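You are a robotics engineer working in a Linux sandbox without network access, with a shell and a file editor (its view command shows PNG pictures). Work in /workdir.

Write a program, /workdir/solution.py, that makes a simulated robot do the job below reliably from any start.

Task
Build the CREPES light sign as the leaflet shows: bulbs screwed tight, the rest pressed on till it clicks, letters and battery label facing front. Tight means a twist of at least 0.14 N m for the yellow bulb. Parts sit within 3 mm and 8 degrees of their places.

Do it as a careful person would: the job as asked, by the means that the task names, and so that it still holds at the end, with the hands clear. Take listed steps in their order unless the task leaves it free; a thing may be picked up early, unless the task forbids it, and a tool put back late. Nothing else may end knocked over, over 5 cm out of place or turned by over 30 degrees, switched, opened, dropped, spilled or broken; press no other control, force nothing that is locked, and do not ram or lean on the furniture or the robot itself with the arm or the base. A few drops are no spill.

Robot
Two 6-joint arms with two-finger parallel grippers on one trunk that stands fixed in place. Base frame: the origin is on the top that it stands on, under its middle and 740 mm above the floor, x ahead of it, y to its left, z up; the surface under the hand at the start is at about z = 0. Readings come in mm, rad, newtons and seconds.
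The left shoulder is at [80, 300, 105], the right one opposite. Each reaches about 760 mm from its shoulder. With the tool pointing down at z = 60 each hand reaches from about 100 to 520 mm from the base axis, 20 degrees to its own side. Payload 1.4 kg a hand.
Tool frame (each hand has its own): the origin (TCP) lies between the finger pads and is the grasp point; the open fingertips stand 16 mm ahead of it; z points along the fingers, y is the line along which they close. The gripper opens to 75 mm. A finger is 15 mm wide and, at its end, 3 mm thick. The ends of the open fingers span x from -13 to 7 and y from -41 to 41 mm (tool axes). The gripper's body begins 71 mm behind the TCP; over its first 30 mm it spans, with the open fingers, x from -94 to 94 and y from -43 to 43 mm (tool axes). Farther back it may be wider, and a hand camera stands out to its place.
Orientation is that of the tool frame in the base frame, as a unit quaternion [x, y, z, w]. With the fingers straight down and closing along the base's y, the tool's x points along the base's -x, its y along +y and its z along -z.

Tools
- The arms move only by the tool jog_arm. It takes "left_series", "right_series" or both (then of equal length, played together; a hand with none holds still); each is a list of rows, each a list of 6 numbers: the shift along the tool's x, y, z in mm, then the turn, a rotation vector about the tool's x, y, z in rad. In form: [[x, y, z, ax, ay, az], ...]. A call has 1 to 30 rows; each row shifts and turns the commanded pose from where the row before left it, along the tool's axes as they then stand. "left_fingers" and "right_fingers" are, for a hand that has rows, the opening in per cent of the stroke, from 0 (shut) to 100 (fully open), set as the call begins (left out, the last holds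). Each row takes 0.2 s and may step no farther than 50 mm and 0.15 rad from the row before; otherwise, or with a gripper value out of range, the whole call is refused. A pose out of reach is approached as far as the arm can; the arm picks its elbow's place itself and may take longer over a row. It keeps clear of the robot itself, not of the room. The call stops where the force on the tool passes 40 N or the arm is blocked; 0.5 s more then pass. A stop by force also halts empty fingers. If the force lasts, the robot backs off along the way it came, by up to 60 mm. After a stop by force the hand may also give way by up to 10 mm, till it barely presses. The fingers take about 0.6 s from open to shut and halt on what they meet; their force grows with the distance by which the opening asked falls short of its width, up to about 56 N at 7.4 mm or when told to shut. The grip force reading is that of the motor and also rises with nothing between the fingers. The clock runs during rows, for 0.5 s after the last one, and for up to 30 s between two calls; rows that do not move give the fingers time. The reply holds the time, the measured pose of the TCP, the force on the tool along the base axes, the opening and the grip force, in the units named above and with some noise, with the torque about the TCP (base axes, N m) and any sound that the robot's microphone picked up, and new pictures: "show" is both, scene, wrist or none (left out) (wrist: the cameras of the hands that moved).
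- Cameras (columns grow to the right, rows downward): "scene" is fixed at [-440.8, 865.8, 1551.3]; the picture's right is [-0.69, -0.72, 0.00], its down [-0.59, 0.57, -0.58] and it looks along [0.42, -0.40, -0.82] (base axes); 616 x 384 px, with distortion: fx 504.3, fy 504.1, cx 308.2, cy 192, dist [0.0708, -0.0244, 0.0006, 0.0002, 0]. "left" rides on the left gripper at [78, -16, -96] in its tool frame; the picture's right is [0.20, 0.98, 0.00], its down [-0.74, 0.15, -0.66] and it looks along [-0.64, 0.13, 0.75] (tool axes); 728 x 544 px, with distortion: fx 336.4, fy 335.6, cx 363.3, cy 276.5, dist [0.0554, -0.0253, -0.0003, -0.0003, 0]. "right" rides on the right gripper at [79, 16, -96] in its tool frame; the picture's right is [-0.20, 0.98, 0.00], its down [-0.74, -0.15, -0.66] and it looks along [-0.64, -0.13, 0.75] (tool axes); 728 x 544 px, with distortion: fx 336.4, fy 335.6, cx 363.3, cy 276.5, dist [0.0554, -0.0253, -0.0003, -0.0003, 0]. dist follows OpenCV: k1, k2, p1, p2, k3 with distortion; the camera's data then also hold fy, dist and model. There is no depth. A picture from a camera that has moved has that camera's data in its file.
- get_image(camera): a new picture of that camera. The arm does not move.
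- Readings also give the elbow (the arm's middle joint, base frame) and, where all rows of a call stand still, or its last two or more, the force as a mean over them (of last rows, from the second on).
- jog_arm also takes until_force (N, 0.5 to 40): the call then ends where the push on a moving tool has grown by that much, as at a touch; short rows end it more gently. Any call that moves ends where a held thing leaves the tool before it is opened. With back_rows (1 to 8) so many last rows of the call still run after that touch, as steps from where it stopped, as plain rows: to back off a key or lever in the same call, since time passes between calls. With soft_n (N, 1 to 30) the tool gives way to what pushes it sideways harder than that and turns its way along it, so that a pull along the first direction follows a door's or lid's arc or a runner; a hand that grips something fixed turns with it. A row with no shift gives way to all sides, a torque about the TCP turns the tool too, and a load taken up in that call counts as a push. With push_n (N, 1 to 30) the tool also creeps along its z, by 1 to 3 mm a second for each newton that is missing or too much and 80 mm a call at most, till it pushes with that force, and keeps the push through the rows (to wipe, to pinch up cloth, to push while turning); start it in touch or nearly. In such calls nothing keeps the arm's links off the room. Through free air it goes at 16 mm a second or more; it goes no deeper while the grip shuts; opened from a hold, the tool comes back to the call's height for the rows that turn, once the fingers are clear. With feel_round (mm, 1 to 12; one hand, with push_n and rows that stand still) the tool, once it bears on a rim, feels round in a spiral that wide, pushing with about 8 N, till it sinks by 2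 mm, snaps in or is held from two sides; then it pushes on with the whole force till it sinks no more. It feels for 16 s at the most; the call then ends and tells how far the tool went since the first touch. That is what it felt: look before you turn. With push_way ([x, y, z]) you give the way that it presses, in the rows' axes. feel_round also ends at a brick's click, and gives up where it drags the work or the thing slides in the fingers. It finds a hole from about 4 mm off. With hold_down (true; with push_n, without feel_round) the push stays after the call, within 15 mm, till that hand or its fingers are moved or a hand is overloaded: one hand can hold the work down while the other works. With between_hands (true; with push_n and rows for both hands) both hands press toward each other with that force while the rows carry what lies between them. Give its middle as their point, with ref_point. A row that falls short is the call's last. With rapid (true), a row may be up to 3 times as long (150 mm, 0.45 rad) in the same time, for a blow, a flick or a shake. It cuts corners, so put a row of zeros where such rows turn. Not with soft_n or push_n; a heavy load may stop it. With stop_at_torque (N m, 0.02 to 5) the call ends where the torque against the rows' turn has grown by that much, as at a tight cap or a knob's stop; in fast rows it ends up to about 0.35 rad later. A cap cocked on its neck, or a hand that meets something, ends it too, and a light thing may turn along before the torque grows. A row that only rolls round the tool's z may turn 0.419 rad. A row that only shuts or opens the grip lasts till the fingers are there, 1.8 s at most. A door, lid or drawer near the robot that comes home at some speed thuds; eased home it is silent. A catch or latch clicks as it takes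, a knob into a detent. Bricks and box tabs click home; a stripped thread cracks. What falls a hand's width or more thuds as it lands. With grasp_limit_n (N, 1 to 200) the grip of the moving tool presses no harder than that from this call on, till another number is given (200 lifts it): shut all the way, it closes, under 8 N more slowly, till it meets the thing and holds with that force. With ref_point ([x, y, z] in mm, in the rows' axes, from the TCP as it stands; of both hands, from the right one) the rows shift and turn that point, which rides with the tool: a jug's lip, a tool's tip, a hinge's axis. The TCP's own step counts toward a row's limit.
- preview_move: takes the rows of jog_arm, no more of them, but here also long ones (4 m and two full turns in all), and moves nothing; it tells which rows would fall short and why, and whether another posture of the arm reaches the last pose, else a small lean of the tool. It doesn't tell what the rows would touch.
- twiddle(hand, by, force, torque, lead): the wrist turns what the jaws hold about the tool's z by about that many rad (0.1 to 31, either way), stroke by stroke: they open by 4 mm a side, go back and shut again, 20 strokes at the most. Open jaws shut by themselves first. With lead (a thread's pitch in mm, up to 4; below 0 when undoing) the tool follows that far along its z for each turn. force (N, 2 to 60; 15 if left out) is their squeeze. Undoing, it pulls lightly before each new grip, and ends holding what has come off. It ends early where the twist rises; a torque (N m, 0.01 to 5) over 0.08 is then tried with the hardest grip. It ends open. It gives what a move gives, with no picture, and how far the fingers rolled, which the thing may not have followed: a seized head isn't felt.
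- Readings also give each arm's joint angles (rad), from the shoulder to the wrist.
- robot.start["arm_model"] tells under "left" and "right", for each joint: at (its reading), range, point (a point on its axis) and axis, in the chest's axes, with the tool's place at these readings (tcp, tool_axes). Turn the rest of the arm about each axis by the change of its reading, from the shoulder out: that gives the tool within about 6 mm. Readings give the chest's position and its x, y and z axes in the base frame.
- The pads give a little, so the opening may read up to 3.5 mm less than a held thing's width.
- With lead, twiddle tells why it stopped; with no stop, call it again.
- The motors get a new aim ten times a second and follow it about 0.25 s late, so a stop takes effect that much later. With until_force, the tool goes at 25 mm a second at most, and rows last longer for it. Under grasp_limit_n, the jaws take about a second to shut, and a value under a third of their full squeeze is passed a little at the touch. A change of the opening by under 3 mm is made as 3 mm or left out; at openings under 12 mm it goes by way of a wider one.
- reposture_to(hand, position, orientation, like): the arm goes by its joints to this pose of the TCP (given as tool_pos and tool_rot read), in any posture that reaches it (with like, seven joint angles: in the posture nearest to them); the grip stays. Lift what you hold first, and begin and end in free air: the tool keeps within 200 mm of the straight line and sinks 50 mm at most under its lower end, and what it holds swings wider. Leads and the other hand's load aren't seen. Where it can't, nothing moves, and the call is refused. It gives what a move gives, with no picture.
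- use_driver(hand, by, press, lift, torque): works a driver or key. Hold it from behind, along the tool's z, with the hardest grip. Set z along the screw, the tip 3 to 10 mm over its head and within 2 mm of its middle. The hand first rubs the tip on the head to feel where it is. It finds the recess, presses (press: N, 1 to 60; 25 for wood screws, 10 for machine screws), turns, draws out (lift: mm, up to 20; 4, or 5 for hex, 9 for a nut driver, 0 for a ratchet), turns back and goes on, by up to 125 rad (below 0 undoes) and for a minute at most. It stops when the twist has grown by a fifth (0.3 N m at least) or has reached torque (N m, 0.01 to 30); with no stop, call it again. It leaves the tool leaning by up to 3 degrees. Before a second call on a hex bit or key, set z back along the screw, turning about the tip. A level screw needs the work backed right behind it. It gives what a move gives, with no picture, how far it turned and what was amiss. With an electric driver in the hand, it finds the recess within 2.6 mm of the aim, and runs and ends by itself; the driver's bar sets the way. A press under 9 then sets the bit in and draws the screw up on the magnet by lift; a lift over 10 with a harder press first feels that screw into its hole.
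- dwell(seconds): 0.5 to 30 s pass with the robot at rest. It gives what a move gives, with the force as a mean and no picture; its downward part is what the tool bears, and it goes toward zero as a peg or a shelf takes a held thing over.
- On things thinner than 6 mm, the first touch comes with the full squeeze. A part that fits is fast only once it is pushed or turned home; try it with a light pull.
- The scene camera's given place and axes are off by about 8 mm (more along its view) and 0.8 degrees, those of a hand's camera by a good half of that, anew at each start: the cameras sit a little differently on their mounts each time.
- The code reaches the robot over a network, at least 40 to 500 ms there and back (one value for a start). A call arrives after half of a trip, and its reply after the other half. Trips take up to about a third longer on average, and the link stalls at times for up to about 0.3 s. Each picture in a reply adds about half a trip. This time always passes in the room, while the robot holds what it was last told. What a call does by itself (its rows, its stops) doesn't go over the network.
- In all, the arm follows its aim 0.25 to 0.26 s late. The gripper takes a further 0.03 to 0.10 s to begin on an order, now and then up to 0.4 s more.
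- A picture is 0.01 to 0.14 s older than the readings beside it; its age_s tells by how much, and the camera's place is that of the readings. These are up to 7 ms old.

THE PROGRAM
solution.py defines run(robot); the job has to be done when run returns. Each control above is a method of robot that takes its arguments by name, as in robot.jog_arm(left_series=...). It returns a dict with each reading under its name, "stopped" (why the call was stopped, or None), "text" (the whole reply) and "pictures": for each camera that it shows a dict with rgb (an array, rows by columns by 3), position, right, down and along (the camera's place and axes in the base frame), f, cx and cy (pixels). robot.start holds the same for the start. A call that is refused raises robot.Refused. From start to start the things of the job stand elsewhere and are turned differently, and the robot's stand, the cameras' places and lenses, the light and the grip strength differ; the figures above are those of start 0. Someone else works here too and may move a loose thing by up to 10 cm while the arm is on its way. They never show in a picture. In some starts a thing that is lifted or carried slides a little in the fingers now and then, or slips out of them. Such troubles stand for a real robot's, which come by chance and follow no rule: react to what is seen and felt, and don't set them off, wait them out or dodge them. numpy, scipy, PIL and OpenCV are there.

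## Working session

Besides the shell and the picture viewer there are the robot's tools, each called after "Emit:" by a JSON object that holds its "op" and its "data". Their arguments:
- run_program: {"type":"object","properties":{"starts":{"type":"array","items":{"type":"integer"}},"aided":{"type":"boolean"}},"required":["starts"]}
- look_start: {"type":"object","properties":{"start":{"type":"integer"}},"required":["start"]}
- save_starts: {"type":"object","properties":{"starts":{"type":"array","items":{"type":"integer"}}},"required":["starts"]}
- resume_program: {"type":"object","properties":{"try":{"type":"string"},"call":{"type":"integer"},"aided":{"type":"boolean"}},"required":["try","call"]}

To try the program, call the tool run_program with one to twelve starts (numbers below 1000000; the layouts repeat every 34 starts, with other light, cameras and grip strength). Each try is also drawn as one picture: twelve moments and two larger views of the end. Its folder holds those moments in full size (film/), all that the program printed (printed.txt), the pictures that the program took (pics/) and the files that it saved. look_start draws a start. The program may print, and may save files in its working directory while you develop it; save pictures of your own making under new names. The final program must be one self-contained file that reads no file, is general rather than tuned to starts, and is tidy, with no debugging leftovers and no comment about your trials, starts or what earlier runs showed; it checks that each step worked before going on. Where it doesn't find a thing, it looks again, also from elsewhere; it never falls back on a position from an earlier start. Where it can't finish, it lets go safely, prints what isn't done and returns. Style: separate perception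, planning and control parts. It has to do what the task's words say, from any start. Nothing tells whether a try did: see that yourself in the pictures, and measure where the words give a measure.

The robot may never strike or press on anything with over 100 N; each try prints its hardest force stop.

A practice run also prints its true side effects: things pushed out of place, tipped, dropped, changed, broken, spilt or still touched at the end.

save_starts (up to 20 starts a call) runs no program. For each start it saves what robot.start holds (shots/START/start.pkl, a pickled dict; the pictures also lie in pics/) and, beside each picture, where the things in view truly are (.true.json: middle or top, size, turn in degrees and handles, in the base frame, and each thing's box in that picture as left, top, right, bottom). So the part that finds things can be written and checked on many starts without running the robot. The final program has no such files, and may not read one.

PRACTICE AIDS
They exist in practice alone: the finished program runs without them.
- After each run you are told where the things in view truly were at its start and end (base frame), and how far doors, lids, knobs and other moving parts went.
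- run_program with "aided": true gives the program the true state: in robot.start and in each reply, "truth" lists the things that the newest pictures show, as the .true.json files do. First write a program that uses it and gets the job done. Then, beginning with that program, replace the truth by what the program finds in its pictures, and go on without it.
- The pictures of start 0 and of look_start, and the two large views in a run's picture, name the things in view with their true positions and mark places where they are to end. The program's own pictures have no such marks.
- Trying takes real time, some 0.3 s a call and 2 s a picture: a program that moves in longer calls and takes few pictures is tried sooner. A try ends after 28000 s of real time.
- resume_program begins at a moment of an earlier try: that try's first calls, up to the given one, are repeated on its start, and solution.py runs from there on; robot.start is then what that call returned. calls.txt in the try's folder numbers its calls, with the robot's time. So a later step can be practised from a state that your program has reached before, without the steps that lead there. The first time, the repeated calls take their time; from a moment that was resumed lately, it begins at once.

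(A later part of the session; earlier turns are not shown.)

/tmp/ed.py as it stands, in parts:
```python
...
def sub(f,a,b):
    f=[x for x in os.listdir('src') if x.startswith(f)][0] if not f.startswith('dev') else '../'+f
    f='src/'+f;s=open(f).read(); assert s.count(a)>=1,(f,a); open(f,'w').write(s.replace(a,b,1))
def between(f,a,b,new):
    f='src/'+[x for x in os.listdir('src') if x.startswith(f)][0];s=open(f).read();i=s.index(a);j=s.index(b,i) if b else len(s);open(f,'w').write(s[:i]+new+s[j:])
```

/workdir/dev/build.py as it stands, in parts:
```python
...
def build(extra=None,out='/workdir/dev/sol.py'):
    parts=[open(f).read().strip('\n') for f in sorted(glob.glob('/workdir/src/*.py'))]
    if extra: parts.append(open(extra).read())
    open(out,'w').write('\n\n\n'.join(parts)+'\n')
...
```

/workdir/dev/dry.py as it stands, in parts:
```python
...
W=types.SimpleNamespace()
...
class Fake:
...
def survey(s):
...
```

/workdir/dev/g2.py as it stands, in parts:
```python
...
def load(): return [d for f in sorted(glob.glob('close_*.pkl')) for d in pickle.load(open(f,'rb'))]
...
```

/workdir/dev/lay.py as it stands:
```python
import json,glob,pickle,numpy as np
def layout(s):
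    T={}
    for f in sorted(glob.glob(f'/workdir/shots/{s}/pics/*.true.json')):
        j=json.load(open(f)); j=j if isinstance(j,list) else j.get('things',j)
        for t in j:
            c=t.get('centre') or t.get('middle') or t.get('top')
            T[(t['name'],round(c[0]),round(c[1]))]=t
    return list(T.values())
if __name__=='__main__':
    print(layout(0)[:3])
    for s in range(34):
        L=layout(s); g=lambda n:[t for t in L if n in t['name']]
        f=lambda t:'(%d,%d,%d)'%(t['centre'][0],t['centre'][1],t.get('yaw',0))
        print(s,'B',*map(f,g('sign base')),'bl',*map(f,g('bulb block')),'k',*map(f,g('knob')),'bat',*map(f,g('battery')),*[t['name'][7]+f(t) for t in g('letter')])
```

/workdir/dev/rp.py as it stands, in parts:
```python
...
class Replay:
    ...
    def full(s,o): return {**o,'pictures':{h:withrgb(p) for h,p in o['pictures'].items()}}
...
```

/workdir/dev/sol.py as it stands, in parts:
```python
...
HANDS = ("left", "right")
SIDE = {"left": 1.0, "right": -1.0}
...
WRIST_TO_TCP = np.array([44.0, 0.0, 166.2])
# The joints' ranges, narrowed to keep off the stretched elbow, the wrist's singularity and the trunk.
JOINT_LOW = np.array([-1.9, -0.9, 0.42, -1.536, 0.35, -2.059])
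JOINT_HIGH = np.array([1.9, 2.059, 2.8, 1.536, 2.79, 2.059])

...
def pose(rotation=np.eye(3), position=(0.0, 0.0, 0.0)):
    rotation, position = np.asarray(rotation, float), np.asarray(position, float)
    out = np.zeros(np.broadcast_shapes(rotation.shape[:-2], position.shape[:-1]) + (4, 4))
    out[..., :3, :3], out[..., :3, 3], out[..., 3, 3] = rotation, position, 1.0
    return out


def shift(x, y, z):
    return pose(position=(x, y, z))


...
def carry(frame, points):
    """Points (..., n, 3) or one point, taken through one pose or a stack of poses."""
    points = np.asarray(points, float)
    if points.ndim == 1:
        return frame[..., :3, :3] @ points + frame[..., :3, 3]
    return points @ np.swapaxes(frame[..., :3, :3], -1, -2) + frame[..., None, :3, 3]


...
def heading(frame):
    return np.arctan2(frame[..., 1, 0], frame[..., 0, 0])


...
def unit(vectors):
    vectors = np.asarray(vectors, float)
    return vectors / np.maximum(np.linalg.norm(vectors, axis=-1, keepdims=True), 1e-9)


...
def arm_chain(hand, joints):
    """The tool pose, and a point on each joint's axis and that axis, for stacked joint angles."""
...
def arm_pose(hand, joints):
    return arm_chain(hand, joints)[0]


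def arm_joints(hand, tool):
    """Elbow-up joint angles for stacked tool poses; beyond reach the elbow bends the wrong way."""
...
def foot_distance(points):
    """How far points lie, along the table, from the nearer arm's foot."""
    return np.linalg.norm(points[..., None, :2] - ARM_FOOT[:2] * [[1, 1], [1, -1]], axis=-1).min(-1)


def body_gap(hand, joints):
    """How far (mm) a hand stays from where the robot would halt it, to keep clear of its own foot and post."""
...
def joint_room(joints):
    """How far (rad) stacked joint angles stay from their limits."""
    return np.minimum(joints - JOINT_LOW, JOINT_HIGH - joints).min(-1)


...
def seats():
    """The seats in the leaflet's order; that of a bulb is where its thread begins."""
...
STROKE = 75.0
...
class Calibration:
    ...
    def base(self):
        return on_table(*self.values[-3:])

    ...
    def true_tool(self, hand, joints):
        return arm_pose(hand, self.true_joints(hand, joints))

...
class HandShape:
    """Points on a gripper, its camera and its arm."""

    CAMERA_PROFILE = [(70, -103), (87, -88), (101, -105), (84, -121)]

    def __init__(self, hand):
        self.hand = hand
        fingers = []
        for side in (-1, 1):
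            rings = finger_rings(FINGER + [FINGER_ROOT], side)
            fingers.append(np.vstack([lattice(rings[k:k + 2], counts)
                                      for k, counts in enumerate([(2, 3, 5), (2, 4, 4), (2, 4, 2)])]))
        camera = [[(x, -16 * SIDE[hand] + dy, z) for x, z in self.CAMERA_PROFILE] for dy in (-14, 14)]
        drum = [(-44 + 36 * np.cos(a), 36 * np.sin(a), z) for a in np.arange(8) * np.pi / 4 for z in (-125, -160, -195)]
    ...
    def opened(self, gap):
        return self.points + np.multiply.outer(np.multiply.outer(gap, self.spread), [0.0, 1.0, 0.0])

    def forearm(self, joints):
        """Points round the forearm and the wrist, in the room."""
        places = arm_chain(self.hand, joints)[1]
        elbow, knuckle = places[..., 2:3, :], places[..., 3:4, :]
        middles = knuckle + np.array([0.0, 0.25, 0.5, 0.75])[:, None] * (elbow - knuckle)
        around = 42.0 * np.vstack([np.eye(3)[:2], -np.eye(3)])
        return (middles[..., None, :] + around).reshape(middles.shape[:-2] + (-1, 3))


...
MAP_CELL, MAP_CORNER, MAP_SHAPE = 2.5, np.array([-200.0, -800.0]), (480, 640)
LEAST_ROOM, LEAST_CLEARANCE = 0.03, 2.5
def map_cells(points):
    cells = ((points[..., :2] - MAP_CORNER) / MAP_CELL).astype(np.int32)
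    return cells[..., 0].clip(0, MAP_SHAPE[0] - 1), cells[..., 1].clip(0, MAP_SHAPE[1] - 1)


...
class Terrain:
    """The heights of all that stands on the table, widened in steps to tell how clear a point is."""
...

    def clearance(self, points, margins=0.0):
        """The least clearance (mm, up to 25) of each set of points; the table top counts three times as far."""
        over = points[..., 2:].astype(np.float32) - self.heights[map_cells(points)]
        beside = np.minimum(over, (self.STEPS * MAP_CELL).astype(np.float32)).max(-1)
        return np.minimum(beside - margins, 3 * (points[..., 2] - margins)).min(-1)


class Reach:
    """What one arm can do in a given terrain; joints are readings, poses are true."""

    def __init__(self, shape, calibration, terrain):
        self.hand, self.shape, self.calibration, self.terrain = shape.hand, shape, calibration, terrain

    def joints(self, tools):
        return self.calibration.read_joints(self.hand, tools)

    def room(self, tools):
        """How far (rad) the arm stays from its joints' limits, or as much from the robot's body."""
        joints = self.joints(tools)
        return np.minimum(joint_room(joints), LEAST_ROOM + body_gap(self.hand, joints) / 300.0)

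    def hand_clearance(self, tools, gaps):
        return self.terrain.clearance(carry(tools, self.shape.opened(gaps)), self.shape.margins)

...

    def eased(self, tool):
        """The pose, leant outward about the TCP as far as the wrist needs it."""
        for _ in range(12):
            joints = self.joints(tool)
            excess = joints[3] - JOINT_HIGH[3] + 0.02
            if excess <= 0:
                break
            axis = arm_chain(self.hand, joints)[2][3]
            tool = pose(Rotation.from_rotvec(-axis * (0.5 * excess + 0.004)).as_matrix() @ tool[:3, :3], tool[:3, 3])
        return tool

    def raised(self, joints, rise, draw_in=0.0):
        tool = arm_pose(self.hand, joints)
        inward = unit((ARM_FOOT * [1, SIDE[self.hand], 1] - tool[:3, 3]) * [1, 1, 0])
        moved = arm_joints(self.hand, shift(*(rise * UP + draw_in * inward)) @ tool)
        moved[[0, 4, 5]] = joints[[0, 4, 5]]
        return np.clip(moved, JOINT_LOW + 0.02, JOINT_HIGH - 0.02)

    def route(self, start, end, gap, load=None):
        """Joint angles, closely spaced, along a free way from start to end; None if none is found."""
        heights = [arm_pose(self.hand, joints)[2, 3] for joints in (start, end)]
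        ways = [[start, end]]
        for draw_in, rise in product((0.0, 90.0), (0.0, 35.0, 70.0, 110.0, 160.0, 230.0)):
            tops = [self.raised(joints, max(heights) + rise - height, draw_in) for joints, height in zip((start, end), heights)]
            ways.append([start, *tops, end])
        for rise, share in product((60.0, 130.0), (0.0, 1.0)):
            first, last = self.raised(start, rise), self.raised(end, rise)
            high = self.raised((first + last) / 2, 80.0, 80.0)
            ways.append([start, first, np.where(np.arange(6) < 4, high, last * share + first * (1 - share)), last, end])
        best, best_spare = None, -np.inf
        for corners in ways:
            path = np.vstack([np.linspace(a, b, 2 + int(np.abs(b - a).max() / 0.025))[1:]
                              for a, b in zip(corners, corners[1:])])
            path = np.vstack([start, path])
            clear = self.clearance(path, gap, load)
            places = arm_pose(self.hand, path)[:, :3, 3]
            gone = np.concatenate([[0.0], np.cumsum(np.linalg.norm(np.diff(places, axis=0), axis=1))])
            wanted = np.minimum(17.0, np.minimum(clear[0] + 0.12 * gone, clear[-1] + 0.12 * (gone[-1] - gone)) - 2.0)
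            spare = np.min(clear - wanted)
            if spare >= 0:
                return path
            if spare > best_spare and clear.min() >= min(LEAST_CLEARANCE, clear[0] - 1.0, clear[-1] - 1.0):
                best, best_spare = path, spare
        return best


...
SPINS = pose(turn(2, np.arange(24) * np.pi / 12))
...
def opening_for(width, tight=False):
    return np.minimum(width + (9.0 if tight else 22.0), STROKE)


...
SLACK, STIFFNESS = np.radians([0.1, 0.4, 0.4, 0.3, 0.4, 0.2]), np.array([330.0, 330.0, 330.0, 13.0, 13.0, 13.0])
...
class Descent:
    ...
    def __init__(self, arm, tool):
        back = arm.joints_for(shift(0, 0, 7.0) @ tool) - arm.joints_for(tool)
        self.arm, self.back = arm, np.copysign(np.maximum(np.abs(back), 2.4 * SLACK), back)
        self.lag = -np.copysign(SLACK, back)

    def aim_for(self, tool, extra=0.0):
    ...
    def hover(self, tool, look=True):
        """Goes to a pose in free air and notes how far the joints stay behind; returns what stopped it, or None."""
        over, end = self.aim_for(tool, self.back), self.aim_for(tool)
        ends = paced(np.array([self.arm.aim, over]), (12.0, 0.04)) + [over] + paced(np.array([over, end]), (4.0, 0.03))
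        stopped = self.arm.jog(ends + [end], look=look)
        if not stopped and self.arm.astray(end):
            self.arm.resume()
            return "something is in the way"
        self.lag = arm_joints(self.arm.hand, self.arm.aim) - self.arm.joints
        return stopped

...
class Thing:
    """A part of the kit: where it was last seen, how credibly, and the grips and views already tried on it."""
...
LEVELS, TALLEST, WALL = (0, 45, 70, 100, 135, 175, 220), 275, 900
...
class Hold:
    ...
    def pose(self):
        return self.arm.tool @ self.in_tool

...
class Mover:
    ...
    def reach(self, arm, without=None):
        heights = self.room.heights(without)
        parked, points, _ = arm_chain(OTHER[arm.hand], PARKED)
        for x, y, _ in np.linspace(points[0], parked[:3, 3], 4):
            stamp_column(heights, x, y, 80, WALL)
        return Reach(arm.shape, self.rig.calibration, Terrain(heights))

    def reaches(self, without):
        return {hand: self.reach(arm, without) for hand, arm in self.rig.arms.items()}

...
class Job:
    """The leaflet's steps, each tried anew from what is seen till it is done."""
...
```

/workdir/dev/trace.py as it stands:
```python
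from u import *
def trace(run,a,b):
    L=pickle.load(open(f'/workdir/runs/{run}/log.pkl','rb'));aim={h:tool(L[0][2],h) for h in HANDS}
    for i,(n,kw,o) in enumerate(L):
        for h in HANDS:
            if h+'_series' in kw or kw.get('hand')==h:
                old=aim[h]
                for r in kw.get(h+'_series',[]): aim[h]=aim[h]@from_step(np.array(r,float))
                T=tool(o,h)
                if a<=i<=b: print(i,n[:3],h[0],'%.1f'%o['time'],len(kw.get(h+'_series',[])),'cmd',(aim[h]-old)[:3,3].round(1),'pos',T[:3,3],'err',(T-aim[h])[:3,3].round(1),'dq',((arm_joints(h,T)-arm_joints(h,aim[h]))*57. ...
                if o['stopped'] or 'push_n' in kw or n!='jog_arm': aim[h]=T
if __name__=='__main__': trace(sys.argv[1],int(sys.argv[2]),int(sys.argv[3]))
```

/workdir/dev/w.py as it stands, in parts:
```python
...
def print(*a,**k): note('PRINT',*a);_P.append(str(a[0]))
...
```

View /workdir/pics/a.png

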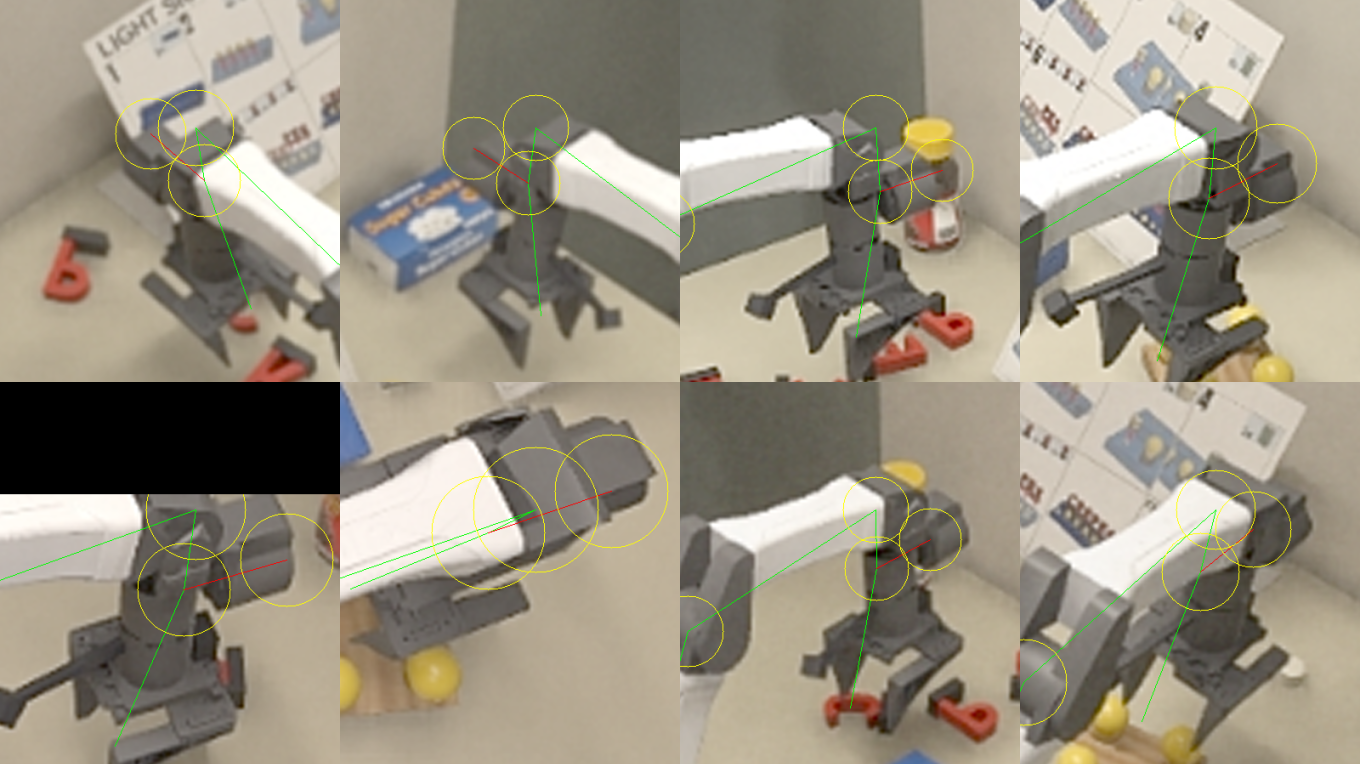

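```bash
cd /workdir/dev; python3 trace.py 012_start22 26 32; python3 - <<'E'
import pickle,numpy as np
np.set_printoptions(precision=3,suppress=True,linewidth=170)
L=pickle.load(open('/workdir/runs/012_start22/log.pkl','rb'))
for i in (28,29): print(np.array(L[i][1]['right_series']))
E
grep -h "seat \[" ../runs/012_start{0,5,3,13,1}/notes.txt | cut -c1-64 | head -90
```

```text
26 jog r 121.6 4 cmd [  3.5   6.7 -25.4] pos [324.5 152.2 110.8] err [1.1 0.5 0.5] dq [ 0.1  0.8 -1.7  0.9  0.6 -0.2] F [0.1, -2.4, -0.5] {}
27 jog r 123.4 5 cmd [-0.   0.2 -5.2] pos [323.7 150.4 103.5] err [ 0.3 -1.5 -1.6] dq [ 0.  -0.1  0.5 -0.1  0.4  0.2] F [1.8, 3.0, 0.8] {}
28 jog r 125.4 5 cmd [0.1 2.5 1.2] pos [323.8 153.7 106.6] err [ 0.2 -0.6  0.3] dq [ 0.1  0.5 -1.   0.8  0.4 -0. ] F [0.1, -2.7, -0.9] {}
29 jog r 127.4 5 cmd [-1.4 -0.8 -2.6] pos [321.3 152.2 102.2] err [-0.9 -1.3 -1.5] dq [ 0.1  0.7 -1.   1.1  0.4  0.4] F [2.4, 2.2, 1.4] {}
30 jog r 129.3 5 cmd [0.6 0.8 2.9] pos [322.3 153.7 106.6] err [-0.5 -0.5  0. ] dq [ 0.   0.4 -0.8  0.8  0.   0.1] F [0.4, 1.4, 0.4] {}
31 jog r 131.3 5 cmd [ 0.9 -1.  -2.1] pos [322.8 152.7 101.9] err [-0.9 -0.6 -2.6] dq [ 0.1  0.5 -0.5  0.6  0.   0.2] F [1.1, 2.1, 0.4] {}
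32 jog r 132.9 3 cmd [  0.5   1.  -11.3] pos [324.1 153.4  92.2] err [-0.1 -0.9 -0.9] dq [ 0.   0.8 -1.4  1.3  0.2  0.2] F [1.0, 2.7, 1.8] {}
[[-3.533  1.033 -5.067  0.013  0.001  0.005]
 [ 0.     0.     0.     0.     0.    -0.   ]
 [ 0.535  0.101  2.433 -0.008 -0.002 -0.002]
 [ 0.539  0.084  2.432 -0.008 -0.002 -0.002]
 [ 0.    -0.    -0.    -0.     0.     0.   ]]
[[ 1.008  0.593 -3.07   0.018  0.006  0.003]
 [ 0.    -0.    -0.    -0.     0.     0.   ]
 [ 0.661  0.111  2.436 -0.008 -0.002 -0.002]
 [ 0.665  0.094  2.436 -0.008 -0.002 -0.002]
 [-0.    -0.    -0.    -0.     0.     0.   ]]
26 112s   seat [ 6.  -1.2 47.  -2.4 -0.  -0. ] 0.81/464 moved [-
28 115s   seat [ 0.5  1.1 11.8 -0.4 -0.1 -0. ] 0.86/470 moved [-
29 118s   seat [-0.4 -0.1 11.2  0.1 -0.   0. ] 0.84/455 moved [-
78 257s   seat [-1.2  0.9 54.4 -0.2  1.4  0. ] 0.76/352 moved [-
80 260s   seat [-5.2 -1.1 15.4  0.1  0.1 -0. ] 0.58/152 moved [-
81 262s   seat [ 1.2  0.1 16.2 -0.2 -0.  -0. ] 0.63/181 moved [-
82 264s   seat [-0.9  0.3 16.3  0.3  0.3 -0. ] 0.60/162 moved [ 
83 266s   seat [ 0.2  0.1 16.8  0.1 -0.3  0. ] 0.60/163 moved [-
103 315s   seat [ 3.1  4.1 54.2  2.8 -2.1  0.4] 0.89/549 moved [
105 318s   seat [-1.3 -2.7 15.2 -0.3 -0.1 -0.2] 0.82/473 moved [
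106 320s   seat [ 0.3 -0.7 14.5 -0.4  0.  -0.1] 0.85/452 moved [
107 323s   seat [-0.9  0.9 14.3  0.4  0.1  0. ] 0.85/452 moved [
108 325s   seat [ 0.5 -0.2 16.1 -0.4 -0.1  0.2] 0.86/457 moved [
26 136s   seat [ 4.6  1.3 46.6  0.9 -3.7  0. ] 0.83/544 moved [ 
28 140s   seat [-1.4 -2.3  9.1 -0.2  0.1  0. ] 0.74/469 moved [-
29 142s   seat [-0.8  1.1 13.2  0.1 -0.1  0. ] 0.77/474 moved [-
30 144s   seat [ 0.3  0.5 11.7 -0.1  0.   0. ] 0.75/471 moved [ 
71 265s   seat [ 1.1 -2.  47.4  0.2 -0.6  0. ] 0.76/570 moved [ 
73 270s   seat [-3.  -4.3  8.4 -0.4  0.7  0. ] 0.73/503 moved [ 
74 272s   seat [ 1.9  0.7 10.  -0.1 -0.4 -0. ] 0.73/530 moved [0
75 274s   seat [-0.7 -0.6 12.7 -0.   0.1  0. ] 0.73/537 moved [ 
27 128s   seat [ 0.5 -0.5 49.2  0.1 -2.4  0. ] 0.82/182 moved [2
29 131s   seat [ 3.2  0.8 12.9 -0.2 -0.4 -0. ] 0.70/182 moved [1
30 133s   seat [-0.9  2.2 17.3  0.3  0.1 -0. ] 0.76/187 moved [ 
31 134s   seat [-0.1 -1.6 16.3 -0.3 -0.  -0. ] 0.74/180 moved [0
32 136s   seat [-0.2  0.  17.5  0.4 -0.3  0. ] 0.76/184 moved [0
82 267s   seat [-0.5  0.  42.   0.   0.3 -0.2] 1.00/12 moved [0.
84 270s   seat [ 4.7 -0.6 12.2  0.  -0.3 -0.3] 0.84/47 moved [-0
85 272s   seat [ 0.8  1.2 15.8  0.3 -0.1 -0. ] 0.81/39 moved [-0
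86 274s   seat [ 0.5  0.2 14.8 -0.1 -0.  -0.1] 0.89/44 moved [-0
114 341s   seat [-0.6  1.4 55.2  0.5  3.9  0. ] 0.85/155 moved [
116 344s   seat [ 3.2 -0.1 13.3  0.  -0.4 -0.9] 0.89/219 moved [
117 347s   seat [-0.5 -0.4 15.  -0.2  0.  -0.2] 0.91/210 moved [
36 153s   seat [-2.2 -1.7 56.2  1.1  1.  -0. ] 0.65/309 moved [-
38 157s   seat [-0.7 -1.6 14.  -0.7 -0.1 -0. ] 0.64/273 moved [-
39 160s   seat [-0.   0.2 16.9  0.3 -0.1  0. ] 0.65/268 moved [ 
91 312s   seat [-0.6 -1.5 61.   0.4 -1.1 -0.4] 0.80/241 moved [1
93 316s   seat [ 0.7 -0.4 22.7 -0.7 -1.4  0.6] 0.71/207 moved [ 
94 319s   seat [-0.5 -0.4 24.2 -0.3  0.1  0.2] 0.66/204 moved [0
113 367s   seat [-1.3  4.8 55.   2.4 -0.3  1.1] 0.88/598 moved [
115 371s   seat [-1.2 -0.4 15.  -0.1  0.   0.1] 0.90/575 moved [
116 373s   seat [ 0.5  0.1 15.   0.1  0.1  0.1] 0.92/576 moved [
46 196s   seat [-1.7  1.4 52.9  2.5 -1.1 -0.7] 0.65/468 moved [ 
48 200s   seat [-2.2 -2.  11.9 -0.2  0.6  0.7] 0.74/488 moved [1
49 203s   seat [ 0.5 -0.9 15.7 -0.1 -0.  -0.4] 0.73/486 moved [1
50 206s   seat [-0.1  0.1 15.2  0.  -0.1 -0.1] 0.73/487 moved [0
```

```bash
cd /workdir; cat src/45*.py src/67*.py src/81*.py; cat dev/ed.py
```

```text
# ----------------------------------------------------------------------------------------------
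# Perception: where the tools and cameras truly are
# ----------------------------------------------------------------------------------------------


def gravity_load(hand, joints):
    """A rough figure for the torque (N m) that the arm's own weight puts on each joint."""
    tool, points, axes = arm_chain(hand, joints)
    masses = [((points[..., 1, :] + points[..., 2, :]) / 2, 1.3, 2), ((points[..., 2, :] + points[..., 3, :]) / 2, 1.0, 3),
              (points[..., 3, :], 0.4, 4), (points[..., 4, :], 0.4, 5), (carry(tool, [-44.0, 0.0, -90.0]), 0.8, 6)]
    return sum(np.sum(np.cross(place[..., None, :] - points, -9.81e-3 * mass * UP) * axes, -1) * (np.arange(6) < borne_by)
               for place, mass, borne_by in masses)


@dataclass
class Sighting:
    """A thing's measured pose from one hand; expected is None for the sign's base."""
    hand: str
    joints: np.ndarray
    from_tool: np.ndarray
    whiten: np.ndarray
    expected: np.ndarray


class Calibration:
    """Each joint's offset, gain and sag, and the place of the sign's base, fitted to all sightings."""

    USUAL_POSTURE = np.array([0.0, 0.5, 1.4, 1.1, np.pi / 2, 0.0])
    DEVIATIONS = np.concatenate([np.tile(np.repeat([0.05, 0.008, 0.003], 6), 2), [500.0, 500.0, 2.0]])

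    def __init__(self):
        self.values = np.zeros(len(self.DEVIATIONS))
        self.spread = np.diag(self.DEVIATIONS ** 2)
        self.sightings = []

    @property
    def base(self):
        return on_table(*self.values[-3:])

    def error(self, hand, joints, values=None):
        """What has to be added to joint readings."""
        values = self.values if values is None else values
        offset, gain, sag = np.split(values[..., 18 * HANDS.index(hand):][..., :18], 3, -1)
        return offset + gain * (joints - self.USUAL_POSTURE) + sag * gravity_load(hand, joints)

    def true_joints(self, hand, joints):
        return joints + self.error(hand, joints)

    def true_tool(self, hand, joints):
        return arm_pose(hand, self.true_joints(hand, joints))

    def read_joints(self, hand, tool):
        """The readings at which the tool truly has these poses."""
        true = arm_joints(hand, tool)
        return true - self.error(hand, true - self.error(hand, true))

    def doubt(self, hand, joints):
        """Covariance of the true tool pose, as a step in its own axes."""
        trials = self.values + np.diag(self.DEVIATIONS) * 1e-3
        moved = arm_pose(hand, joints + self.error(hand, joints, trials))
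        jacobian = to_step(inverse(self.true_tool(hand, joints)) @ moved).T / (self.DEVIATIONS * 1e-3)
        return jacobian @ self.spread @ jacobian.T + spread_of(1.5, 0.25)

    def learn(self, hand, joints, mount, fit, expected=None):
        """Takes in a fit of the base, or of a loose thing whose height and tilt are as expected."""
        from_tool = mount @ fit.seen_from
        lever = adjoint(inverse(from_tool))
        spread = np.linalg.inv(fit.information + np.linalg.inv(spread_of(300, 60))) + lever @ spread_of(1.0, 0.2) @ lever.T
        if expected is not None:
            spread += spread_of([300, 300, 0.5], [0.3, 0.3, 60], axes=expected[:3, :3].T)
        elif not any(sighting.expected is None for sighting in self.sightings):
            first = self.true_tool(hand, joints) @ from_tool
            self.values[-3:] = *first[:2, 3], heading(first)
        self.sightings.append(Sighting(hand, joints, from_tool, np.linalg.inv(np.linalg.cholesky(spread)), expected))
        for _ in range(6):
            if self._improve() < 0.01:
                break

    def release_base(self):
        """The base has been moved: the sightings so far keep its old place, and the next one gives the new."""
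        for sighting in self.sightings:
            sighting.expected = self.base if sighting.expected is None else sighting.expected

    def _misses(self, trials):
        """The whitened misses (trial, sighting, 6) for a stack of trial values."""
        base, misses = on_table(*trials[:, -3:].T)[:, None], []
        for hand in HANDS:
            own = [sighting for sighting in self.sightings if sighting.hand == hand]
            if own:
                joints, from_tool, whiten = (np.array([getattr(sighting, name) for sighting in own])
                                             for name in ("joints", "from_tool", "whiten"))
                expected = np.stack([base[:, 0] if s.expected is None else np.broadcast_to(s.expected, base[:, 0].shape)
                                     for s in own], 1)
                seen = arm_pose(hand, joints + self.error(hand, joints, trials[:, None])) @ from_tool
                misses.append(np.einsum("sij,tsj->tsi", whiten, to_step(inverse(expected) @ seen)))
        return np.concatenate(misses, 1)

    def _improve(self):
        """One robust Gauss-Newton step; returns its size."""
        count = len(self.values)
        misses = self._misses(self.values + np.vstack([np.zeros(count), np.diag(self.DEVIATIONS) * 1e-4]))
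        slopes = ((misses[1:] - misses[0]) / 1e-4).reshape(count, -1)
        sizes = np.sum(misses[0] ** 2, 1)
        weights = np.repeat(1 / (1 + sizes / max(16.0, 3 * np.median(sizes))), 6)
        pull = self.values / self.DEVIATIONS * (np.arange(count) < count - 3)
        spread = np.linalg.inv((slopes * weights) @ slopes.T + np.eye(count))
        step = -spread @ (slopes @ (weights * misses[0].ravel()) + pull)
        self.values += step * self.DEVIATIONS
        self.spread = spread * np.outer(self.DEVIATIONS, self.DEVIATIONS)
        return np.abs(step).max()
# ----------------------------------------------------------------------------------------------
# Planning: where to look from
# ----------------------------------------------------------------------------------------------

VIEW_LOW, VIEW_HIGH = np.array([-1.4, -0.35, 0.6, 0.4, 0.6, -1.95]), np.array([1.4, 1.1, 2.4, 1.48, 2.54, 1.95])


@dataclass
class Wish:
    """Points to be seen from about a distance, the way they face, how much each is still wanted, and views had."""
    points: np.ndarray
    distance: float
    facing: np.ndarray = field(default_factory=UP.copy)
    weights: np.ndarray = 1.0
    tried: list = field(default_factory=list)

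    def quality(self, cameras):
        """How well (0 to 1) each camera would show each point in the part of its picture above the fingers."""
        seen = carry(inverse(cameras), self.points)
        across, down = np.moveaxis(seen[..., :2] / np.maximum(seen[..., 2:], 1.0), -1, 0)
        framed = ramp(np.abs(across), 1.0, 0.85) * ramp(down, -0.76, -0.64) * ramp(down - 0.35 * np.abs(across), -0.1, -0.2)
        length = np.linalg.norm(seen, axis=-1)
        square_on = (cameras[:, None, :3, 3] - self.points) @ self.facing / length
        near = ramp(length / self.distance, 2.4, 1.0) * ramp(length / self.distance, 0.4, 0.75)
        return framed * near * ramp(square_on, 0.15 + 0.2 * self.facing[2], 0.85)


class ViewFinder:
    """A stock of poses of one hand in which its camera looks down on the table."""

    def __init__(self, hand, mount, random):
        joints = random.uniform(VIEW_LOW, VIEW_HIGH, (24000, 6))
        tools = arm_pose(hand, joints)
        gaze = (tools @ mount)[:, 2, :3] @ unit([0.0, -0.42, 1.0])
        usable = (gaze < -0.5) & (tools[:, 2, 3] > 70) & (SIDE[hand] * tools[:, 1, 3] > -130)
        self.hand, self.joints, self.tools, self.cameras = hand, joints[usable], tools[usable], tools[usable] @ mount

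    def ranked(self, reach, now, wish):
        """(merit, hand, joint readings) of the best free views."""
        ends = np.stack([self.tools[:, :3, 3], self.cameras[:, :3, 3]], 1)
        options = np.flatnonzero(reach.terrain.clearance(ends) > 20.0)[:1500000 // len(wish.points)]
        quality = wish.quality(self.cameras[options]) * wish.weights
        discount = 1 - 0.07 * np.abs(self.joints[options] - now).max(1)
        for hand, joints in wish.tried:
            if hand == self.hand:
                discount *= ramp(np.linalg.norm(self.joints[options] - joints, axis=1), 0.2, 1.2)
        best = np.argsort(-quality.sum(1) * discount)[:200]
        options, quality, discount = options[best], quality[best], discount[best]
        for share in (0.1, 0.2, 0.35):
            between = wish.points + share * (self.cameras[options, None, :3, 3] - wish.points)
            quality *= np.where(reach.terrain.heights[map_cells(between)][..., 0] < between[..., 2] + 10.0, 1.0, 0.6)
        joints = reach.joints(self.tools[options])
        merits = quality.sum(1) * discount * (joint_room(joints) > 0.02) * (reach.clearance(joints, STROKE) > 14.0)
        return [(merits[k], self.hand, joints[k]) for k in np.argsort(-merits)[:6] if merits[k] > 0]
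# ----------------------------------------------------------------------------------------------
# Control: looking round
# ----------------------------------------------------------------------------------------------

LEAST_CREDIT = 0.22


def table_points(centre, radius, spacing):
    points = np.mgrid[70:830:spacing, -640:641:spacing, 15:16].reshape(3, -1).T.astype(float)
    return points[(foot_distance(points) < 760) & (np.linalg.norm((points - centre)[:, :2], axis=1) < radius)]


class Scout:
    """Takes the cameras to where they can see the table, the base and the parts."""

    def __init__(self, mover, random):
        self.mover, self.rig, self.eyes, self.room = mover, mover.rig, mover.eyes, mover.room
        self.table = Wish(table_points(np.zeros(3), np.inf, 50), 420.0)
        for arm in self.rig.arms.values():
            self.eyes.find_mount(arm)
        self.finders = {hand: ViewFinder(hand, arm.mount, random) for hand, arm in self.rig.arms.items()}

    def look(self, wish, hands=HANDS):
        """A list with the picture from the best view that can be reached, or an empty one."""
        hands = [hand for hand in hands if not self.mover.hold or self.mover.hold.arm.hand != hand]
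        views = [view for hand in hands for view in
                 self.finders[hand].ranked(self.mover.reach(self.rig.arms[hand]), self.rig.arms[hand].joints, wish)]
        for _, hand, joints in sorted(views, key=lambda view: -view[0]):
            wish.tried.append((hand, joints))
            try:
                self.mover.travel(self.mover.working_arm(hand), joints, STROKE)
            except Setback:
                continue
            if self.rig.arms[hand].mount_support < 0.7:
                self.eyes.find_mount(self.rig.arms[hand])
            picture = self.eyes.picture(self.rig.arms[hand])
            shown = wish.quality(picture.camera[None])[0] * picture.shows(picture.pixels_of(wish.points))
            wish.weights = wish.weights * (1 - 0.8 * shown)
            return [picture]
        return []

    def survey(self):
        """Finds the base, calibrates both arms on it, and maps the parts and the obstacles."""
        pictures = []
        for arm in self.rig.arms.values():
            self.mover.rise(arm, TALLEST + 50)
        for hand in HANDS[:1] * 4 + HANDS[1:] * 4:
            pictures += self.look(self.table, [hand])
        for _ in range(8):
            self._sight_base(pictures)
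            if self.rig.calibration.sightings:
                break
            pictures += self.look(self.table)
        else:
            raise Setback("the sign's base was not found")
        for hand in reversed(HANDS):
            pictures += self._calibrate(hand, 380.0, 2)
        self._map(pictures, {})
        for hand in HANDS:
            pictures += self._calibrate(hand, 230.0, max(self._sightings(hand) + 2, 4))
        self._map(pictures, self._study(pictures))

    def _sightings(self, hand):
        return sum(sighting.hand == hand for sighting in self.rig.calibration.sightings)

    def _sight_base(self, pictures):
        for picture in sorted(pictures, key=lambda picture: -np.sum(picture.looks[BLUE] > 128)):
            fit = self.eyes.search_base(self.eyes.placed(picture))
            if fit:
                self.eyes.learn(picture, fit)

    def _base_wish(self, distance):
        places = np.array(list(product((-250, -195, -70, 70, 195, 250), (-40, 45), [45])), float)
        return Wish(carry(self.rig.calibration.base, places), distance)

    def find_base(self):
        """Finds the base anew when it is not where it was."""
        wish = self._base_wish(380.0)
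        for picture in (picture for _ in range(5) for picture in self.look(wish)):
            fit, wish.weights = self.eyes.search_base(picture), 1.0
            if fit:
                distance, angle = apart(self.rig.calibration.base, picture.camera @ fit.seen_from)
                if distance > 7.0 or angle > 0.04:
                    self.rig.calibration.release_base()
                self.eyes.learn(picture, fit)
                self.room.follow_base()
                return

    def _calibrate(self, hand, distance, count):
        """Views the base till a hand has sighted it so many times."""
        wish, pictures = self._base_wish(distance), []
        while self._sightings(hand) < count and len(pictures) < 4:
            wish.weights = 1.0
            new = self.look(wish, [hand])
            if not new:
                break
            self._sight_base(new)
            pictures += new
        return pictures

    def _map(self, pictures, finds, afresh=True):
        if afresh:
            self.room.forget_space()
        for picture in pictures:
            if self._sightings(picture.arm.hand):
                self.room.carve(self.eyes.placed(picture), self.eyes.empty_above(picture, finds.get(picture, [])))

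    def _study(self, pictures, any_rest=False):
        """Enters the lacking parts that pictures agree on; returns what each picture showed of them."""
        rests = []
        for kind in filter(self.room.lacks, self.eyes.kinds.values()):
            lost = [thing for thing in self.room.lost if thing.kind is kind]
            usual = [nearest_rest(kind, thing.pose)[0] for thing in lost] or kind.rests[:1]
            anyhow = any_rest or any(thing.dropped for thing in lost)
            odds = [(rest, 1.0 if any(rest is other for other in usual) else 0.8 * anyhow) for rest in kind.rests]
            rests += [(kind, rest, likely) for rest, likely in odds if likely]
        groups, finds = [], {}
        for picture in pictures:
            for thing in self.eyes.search_parts(self.eyes.placed(picture), self.room.things, rests):
                group = [group for group in groups if group[0][1].kind.colour == thing.kind.colour
                         and np.linalg.norm(group[0][1].middle - thing.middle) < 35]
                groups += [] if group else [[]]
                (group or groups[-1:])[0].append((picture, thing))
        votes = [(sum(thing.credit for _, thing in group if thing.kind is kind), group, kind)
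                 for group in groups for kind in self.eyes.kinds.values()]
        for vote, group, kind in sorted(votes, key=lambda vote: -vote[0]):
            if vote > LEAST_CREDIT and group and self.room.lacks(kind):
                best = max((thing for _, thing in group if thing.kind is kind), key=lambda thing: thing.credit)
                best.pose[2, 3], best.credit = nearest_rest(kind, best.pose)[0][2, 3], vote
                self.room.enter(best)
                while group:
                    picture, thing = group.pop()
                    finds.setdefault(picture, []).append(thing)
        return finds

    def _study_seats(self, picture):
        """Enters the parts that have gone astray and stand on a seat of theirs."""
        for kind in {thing.kind.name: thing.kind for thing in self.room.lost}.values():
            for seat in self.room.empty_seats(kind):
                place = self.rig.calibration.base @ seat.frame
                height = self.eyes.find_on_seat(picture, kind, seat, place)
                if height is not None and self.room.lacks(kind):
                    self.room.enter(Thing(kind, place @ shift(0, 0, height), seat=seat))

    def look_round(self, wish, any_rest=False):
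        """Takes one more view and enters what it shows of lacking parts and of free space."""
        pictures = self.look(wish)
        for picture in pictures:
            self._study_seats(picture)
        finds = self._study(pictures, any_rest)
        for picture in pictures:
            known = [thing for thing in self.room.things if not thing.seated and self.eyes.confirms(picture, thing)]
            self._map([picture], {picture: finds.get(picture, []) + known}, afresh=False)

    def find_lost(self):
        """Looks for the parts that have gone astray, round where they last were."""
        while self.room.lost:
            thing = self.room.lost[0]
            for arm in self.rig.arms.values():
                self.mover.rise(arm, 125.0)
            near, far = (Wish(table_points(thing.middle, radius, radius / 5), 1.1 * radius + 130) for radius in (130, 260))
            for count, wish in enumerate([near] * 3 + [far] * 3):
                if thing in self.room.lost:
                    self.look_round(wish, any_rest=count > 0)
            self.room.lost = [other for other in self.room.lost if other.kind is not thing.kind]

    def find(self, kind):
        """Looks over the table till a loose part of a kind is known, and returns those known."""
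        self.find_lost()
        for count in range(12):
            if self.room.loose(kind):
                break
            self.look_round(self.table, any_rest=count % 3 == 2)
        return self.room.loose(kind)

    def read_label(self, thing):
        """Looks at the faces of the standing battery till its label tells its front and top."""
        for side in (-1, -1, 1, 1):
            face = carry(thing.pose, list(product((-15, 15), [14 * side], (10, 40, 70))))
            if not thing.oriented:
                wish = Wish(face, 210.0, side * thing.pose[:3, 1], tried=thing.views)
                for picture in self.look(wish):
                    fit, frame = self.eyes.find_nearby(picture, thing.kind, thing.pose)
                    labelled = self.eyes.read_label(picture, frame if fit.support > 0.4 else thing.pose)
                    if labelled is not None:
                        thing.pose, thing.oriented = labelled, True
import os; os.chdir('/workdir')
def sub(f,a,b):
    f=[x for x in os.listdir('src') if x.startswith(f)][0] if not f.startswith('dev') else '../'+f
    f='src/'+f;s=open(f).read(); assert s.count(a)>=1,(f,a); open(f,'w').write(s.replace(a,b,1))
def between(f,a,b,new):
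    f='src/'+[x for x in os.listdir('src') if x.startswith(f)][0];s=open(f).read();i=s.index(a);j=s.index(b,i) if b else len(s);open(f,'w').write(s[:i]+new+s[j:])
```

```bash
cd /workdir
python3 - <<'E'
import sys;sys.path.insert(0,'dev')
from ed import *
sub('10','JOINT_HIGH = np.array([1.9, 2.059','JOINT_HIGH = np.array([1.35, 2.059')
sub('10',"keep off the stretched elbow, the wrist's singularity and the trunk.","keep off the stretched elbow, the wrist's singularity and the post.")
between('55','    def forearm','@dataclass\nclass Grip','''    def arm(self, joints):
        """Points round the forearm and the wrist's motor, in the room, for true joint angles."""
        _, places, axes = arm_chain(self.hand, joints)
        elbow, knuckle, wrist = places[..., 2:3, :], places[..., 3:4, :], places[..., 4:5, :]
        middles = np.concatenate([knuckle + np.array([[0.0], [0.25], [0.5], [0.8]]) * (elbow - knuckle),
                                  wrist + 64.0 * SIDE[self.hand] * axes[..., 4:5, :]], -2)
        return (middles[..., None, :] + self.AROUND).reshape(middles.shape[:-2] + (5 * len(self.AROUND), 3))


''')
sub('55','''(84, -121)]
''','''(84, -121)]
    AROUND = 42.0 * unit([(1, 0, 0), (0, 1, 0), (-1, 0, 0), (0, -1, 0), (0, 0, -1), *product((-1, 1), (-1, 1), [-1.2])])
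''')
between('60','    def clearance(self, points, margins=0.0)','class Reach','''    def clearances(self, points, margins=0.0):
        """How clear (mm, up to 25) each point is; the table top counts three times as far."""
        over = points[..., 2:].astype(np.float32) - self.heights[map_cells(points)]
        beside = np.minimum(over, (self.STEPS * MAP_CELL).astype(np.float32)).max(-1)
        return np.minimum(beside - margins, 3 * (points[..., 2] - margins))

    def clearance(self, points):
        return self.clearances(points).min(-1)


''')
between('60','    def hand_clearance','    def eased','''    def clearances(self, tools, gaps, load=None):
        """Of each point of the hand, of the arm, and of what the hand holds (load, in the tool frame)."""
        parts = [self.terrain.clearances(carry(tools, self.shape.opened(gaps)), self.shape.margins),
                 self.terrain.clearances(self.shape.arm(arm_joints(self.hand, tools)))]
        if load is not None:
            points = carry(tools, load)
            parts.append(np.minimum(self.terrain.clearances(points), points[..., 2] - 3.0))
        return np.concatenate(parts, -1)

    def clearance(self, tools, gaps, load=None):
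        return self.clearances(tools, gaps, load).min(-1)

''')
between('60','    def route',None,'''    def ways(self, start, end):
        """The corners of ways from start to end that are worth trying, the plainest first."""
        yield [start, end]
        heights = [arm_pose(self.hand, joints)[2, 3] for joints in (start, end)]
        for draw_in, rise in product((0.0, 90.0), (0.0, 35.0, 70.0, 110.0, 160.0, 230.0)):
            yield [start, *(self.raised(joints, max(heights) + rise - height, draw_in)
                            for joints, height in zip((start, end), heights)), end]
        random = np.random.default_rng(0)
        for _ in range(150):
            first, last = (self.raised(joints, random.uniform(10, 160), random.uniform(-40, 80)) for joints in (start, end))
            middle = first + (last - first) * random.uniform(0, 1, 6).round(1)
            yield [start, first, self.raised(middle, random.uniform(0, 160), random.uniform(-40, 160)), last, end]

    def leeway(self, path, gap, load):
        """By how much a path is clearer than is wanted, and than is needed; near its ends less is asked."""
        tools = self.calibration.true_tool(self.hand, path)
        clear = np.c_[self.clearances(tools, gap, load), body_gap(self.hand, path)]
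        gone = np.concatenate([[0.0], np.cumsum(norm(np.diff(tools[:, :3, 3], axis=0), axis=1))])
        wanted, needed = np.full(len(path), 15.0), np.full(len(path), LEAST_CLEARANCE)
        for ahead, away in ((slice(None), gone), (slice(None, None, -1), gone[-1] - gone[::-1])):
            rows = clear[ahead]
            rows -= np.minimum(rows[0], 0.0) * (np.logical_and.accumulate(rows < LEAST_CLEARANCE) & (away < 120.0)[:, None])
        for end, away in ((clear[0].min(), gone), (clear[-1].min(), gone[-1] - gone)):
            wanted, needed = np.minimum(wanted, end - 2.0 + 0.12 * away), np.minimum(needed, end - 2.0 + 0.03 * away)
        return np.min(clear.min(1) - wanted), np.min(clear.min(1) - needed)

    def route(self, start, end, gap, load=None):
        """Joint angles, closely spaced, along a free way from start to end; None if none is found."""
        best, best_spare = None, -np.inf
        for count, corners in enumerate(self.ways(start, end)):
            path = np.vstack([start] + [np.linspace(a, b, 2 + int(np.abs(b - a).max() / 0.025))[1:]
                                        for a, b in zip(corners, corners[1:])])
            spare, least = self.leeway(path, gap, load)
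            if spare > best_spare and least >= 0:
                best, best_spare = path, spare
            if best_spare >= -0.15 * max(count - 12, 0):
                break
        return best
''')
import re,glob
for f in glob.glob('src/*.py'):
    s=open(f).read();t=s.replace('hand_clearance(','clearance(')
    if t!=s: open(f,'w').write(t)
sub('67','''(joint_room(joints) > 0.02) * (reach.clearance(joints, STROKE) > 14.0)''','''(reach.room(tools) > 0.02) * (reach.clearance(tools, STROKE) > 14.0)''')
sub('67','''        joints = reach.joints(self.tools[options])
''','''        tools = self.tools[options]
        joints = reach.joints(tools)
''')
sub('67','np.array([1.4, 1.1, 2.4','np.array([1.3, 1.1, 2.4')
sub('82','''        self.lag = arm''','''        self.lag = arm''') if False else None
sub('70','''        self.lag = -np.copysign(SLACK, back)
''','''        self.lag, self.hovers = -np.copysign(SLACK, back), 0
''')
sub('70','''        self.lag = arm_joints(self.arm.hand, self.arm.aim) - self.arm.joints
''','''        self.hovers += 1
        self.lag += (arm_joints(self.arm.hand, self.arm.aim) - self.arm.joints - self.lag) * (0.8 if self.hovers == 1 else 0.55)
''')
E
grep -n "clearance(" src/*.py | grep -v "def "
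```

```text
src/65_transfers.py:73:        clear = np.min([reach.clearance(tools @ shift(0, 0, -back), gaps) for back in (0, 20, BACK_OFF)], 0)
src/66_strokes.py:18:    free[free] = reach.clearance(tools[free], gap) > 2.0
src/66_strokes.py:52:        room_beside = reach.terrain.clearance(carry(along, shell * [1, 1, 0] + 9 * UP))
src/66_strokes.py:58:            if reach.room(tools).min() > 0.05 and reach.clearance(tools, 0.0).min() > 4.0:
src/67_views.py:41:        options = np.flatnonzero(reach.terrain.clearance(ends) > 20.0)[:1500000 // len(wish.points)]
src/67_views.py:54:        merits = quality.sum(1) * discount * (reach.room(tools) > 0.02) * (reach.clearance(tools, STROKE) > 14.0)
src/80_moves.py:113:        if distance > 16 or angle > 0.25 or reach.room(corrected) < -0.01 or reach.clearance(corrected, gap) < 0.0:
src/80_moves.py:175:        if reach.room(tool) < -0.03 or reach.clearance(tool, opening_for(hold.grip.width)) < -6.0:
src/82_fitting.py:46:        if reach.room(tool) < -0.04 or reach.clearance(tool, hold.grip.width) < -5.0:
src/90_job.py:136:                if reach.clearance(tools[index], gap) > 3.0:
```

```bash
cd /workdir/dev; cat > st.py <<'E'
"""static analysis of first grips"""
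from dry import *
def setup(n):
    W.__dict__.update(L=layout(n),robot=Fake(),log=[],bad=[],warn=set(),word='',turned=0,width=0,flip=np.eye(3))
    job=Job(W.robot);job.scout.survey();return job
def count(job,t,reaches):
    n=0
    for h in HANDS:
        poses=t.pose@SPINS if t.kind.round else t.pose[None];G=np.array([g.tool for g in t.kind.grips]);w=np.array([g.width for g in t.kind.grips])
        T=(poses[:,None]@G).reshape(-1,4,4);w=np.tile(w,len(poses));R=reaches[h] if reaches else job.R[h]
        ok=(T[:,2,2]<-.25)&(R.room(T)>.03)&(R.room(shift(0,0,12)@T)>.03)
        if ok.any():
            c=np.min([R.clearance(T[ok]@shift(0,0,-b),opening_for(w[ok])) for b in (0,20,42)],0);n+=(c>2.5).sum()
    return n
if __name__=='__main__':
  for n in [int(a) for a in sys.argv[1:]] or range(34):
    job=setup(n);room=job.room;all_=list(room.things);out=[]
    job.R={h:Reach(a.shape,job.rig.calibration,Terrain(np.zeros(MAP_SHAPE,np.int16))) for h,a in job.rig.arms.items()}
    for t in all_:
        if t.kind.name=='bulb': continue
        k=max(i for i,s in enumerate(room.seats) if s.kind==t.kind.name)
        fut=[Thing(job.kinds[s.kind],job.rig.calibration.base@s.frame) for s in room.seats[:k]]
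        order={s.kind:i for i,s in reversed(list(enumerate(room.seats)))};later=[o for o in all_ if max(i for i,s in enumerate(room.seats) if s.kind==o.kind.name)>=order[t.kind.name]]
        r=[count(job,t,None)]
        for things in ([],fut,fut+later):
            room.things=things;r.append(count(job,t,job.mover.reaches(t)))
        room.things=all_
        if min(r)<2: out.append('%s(%d,%d,%d|%d) %s'%(t.kind.name[:3],*t.middle[:2],np.degrees(heading(t.pose)),foot_distance(t.middle),'/'.join(map(str,r))))
    builtins.print(n,*out,sep='  ',flush=True)
E
time python3 st.py
```

```text
0  P(672,334,-146|612) 0/0/0/0
1  P(573,266,-5|514) 0/0/0/0  E(691,345,-26|632) 0/0/0/0
2  kno(88,65,-123|236) 146/4/4/0  E(716,263,62|657) 1/1/1/1  P(592,102,119|567) 3/0/0/0  E(803,356,146|745) 0/0/0/0
3  bat(685,-337,-11|626) 0/0/0/0  P(587,211,-65|534) 7/1/1/0
4
5  P(670,409,31|619) 0/0/0/0
6  P(547,108,166|523) 1/0/0/0  E(571,271,-171|511) 15/1/1/1
7  P(640,429,4|594) 0/0/0/0
8  R(496,221,-135|443) 12/0/0/0  E(106,450,-125|156) 3/0/0/0
9  R(577,38,-1|579) 2/0/0/0
10
11  C(637,363,-153|580) 0/0/0/0  P(544,273,104|484) 8/1/0/0
12  R(629,348,20|571) 0/0/0/0  P(632,492,-100|603) 3/3/3/1
13  bat(561,-120,-5|532) 21/0/0/0
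14  R(552,27,175|562) 6/0/0/0
15  P(569,273,-68|509) 8/0/0/0
16
17  E(649,279,-147|589) 6/0/0/0
18
19
20  P(530,562,-131|538) 10/0/0/0
21  E(701,294,14|641) 0/0/0/0
22  R(680,303,128|620) 1/0/0/0  P(566,307,1|506) 0/0/0/0  S(490,6,-68|520) 21/0/0/0
23  bat(601,-400,5|550) 0/0/0/0  R(648,334,95|588) 4/0/0/0
24  bat(659,-290,-43|599) 2/0/0/0
25
26  R(164,359,170|119) 4/0/0/0  S(494,208,-78|443) 12/0/0/0
27  E(606,379,136|551) 4/1/1/1
28  kno(568,-7,-158|586) 72/0/0/0  R(547,246,-167|489) 21/1/1/1  S(582,445,-58|541) 7/1/0/0
29
30  bat(569,-250,34|511) 29/0/0/0  P(148,487,-39|206) 11/1/1/1  E(518,285,-158|458) 26/1/1/1
31  bat(651,-258,139|592) 4/0/0/0  E(602,326,-41|542) 6/0/0/0
32  E(343,357,140|288) 18/17/17/0
33
real	1m17.182s
user	1m15.929s
sys	0m1.404s
```

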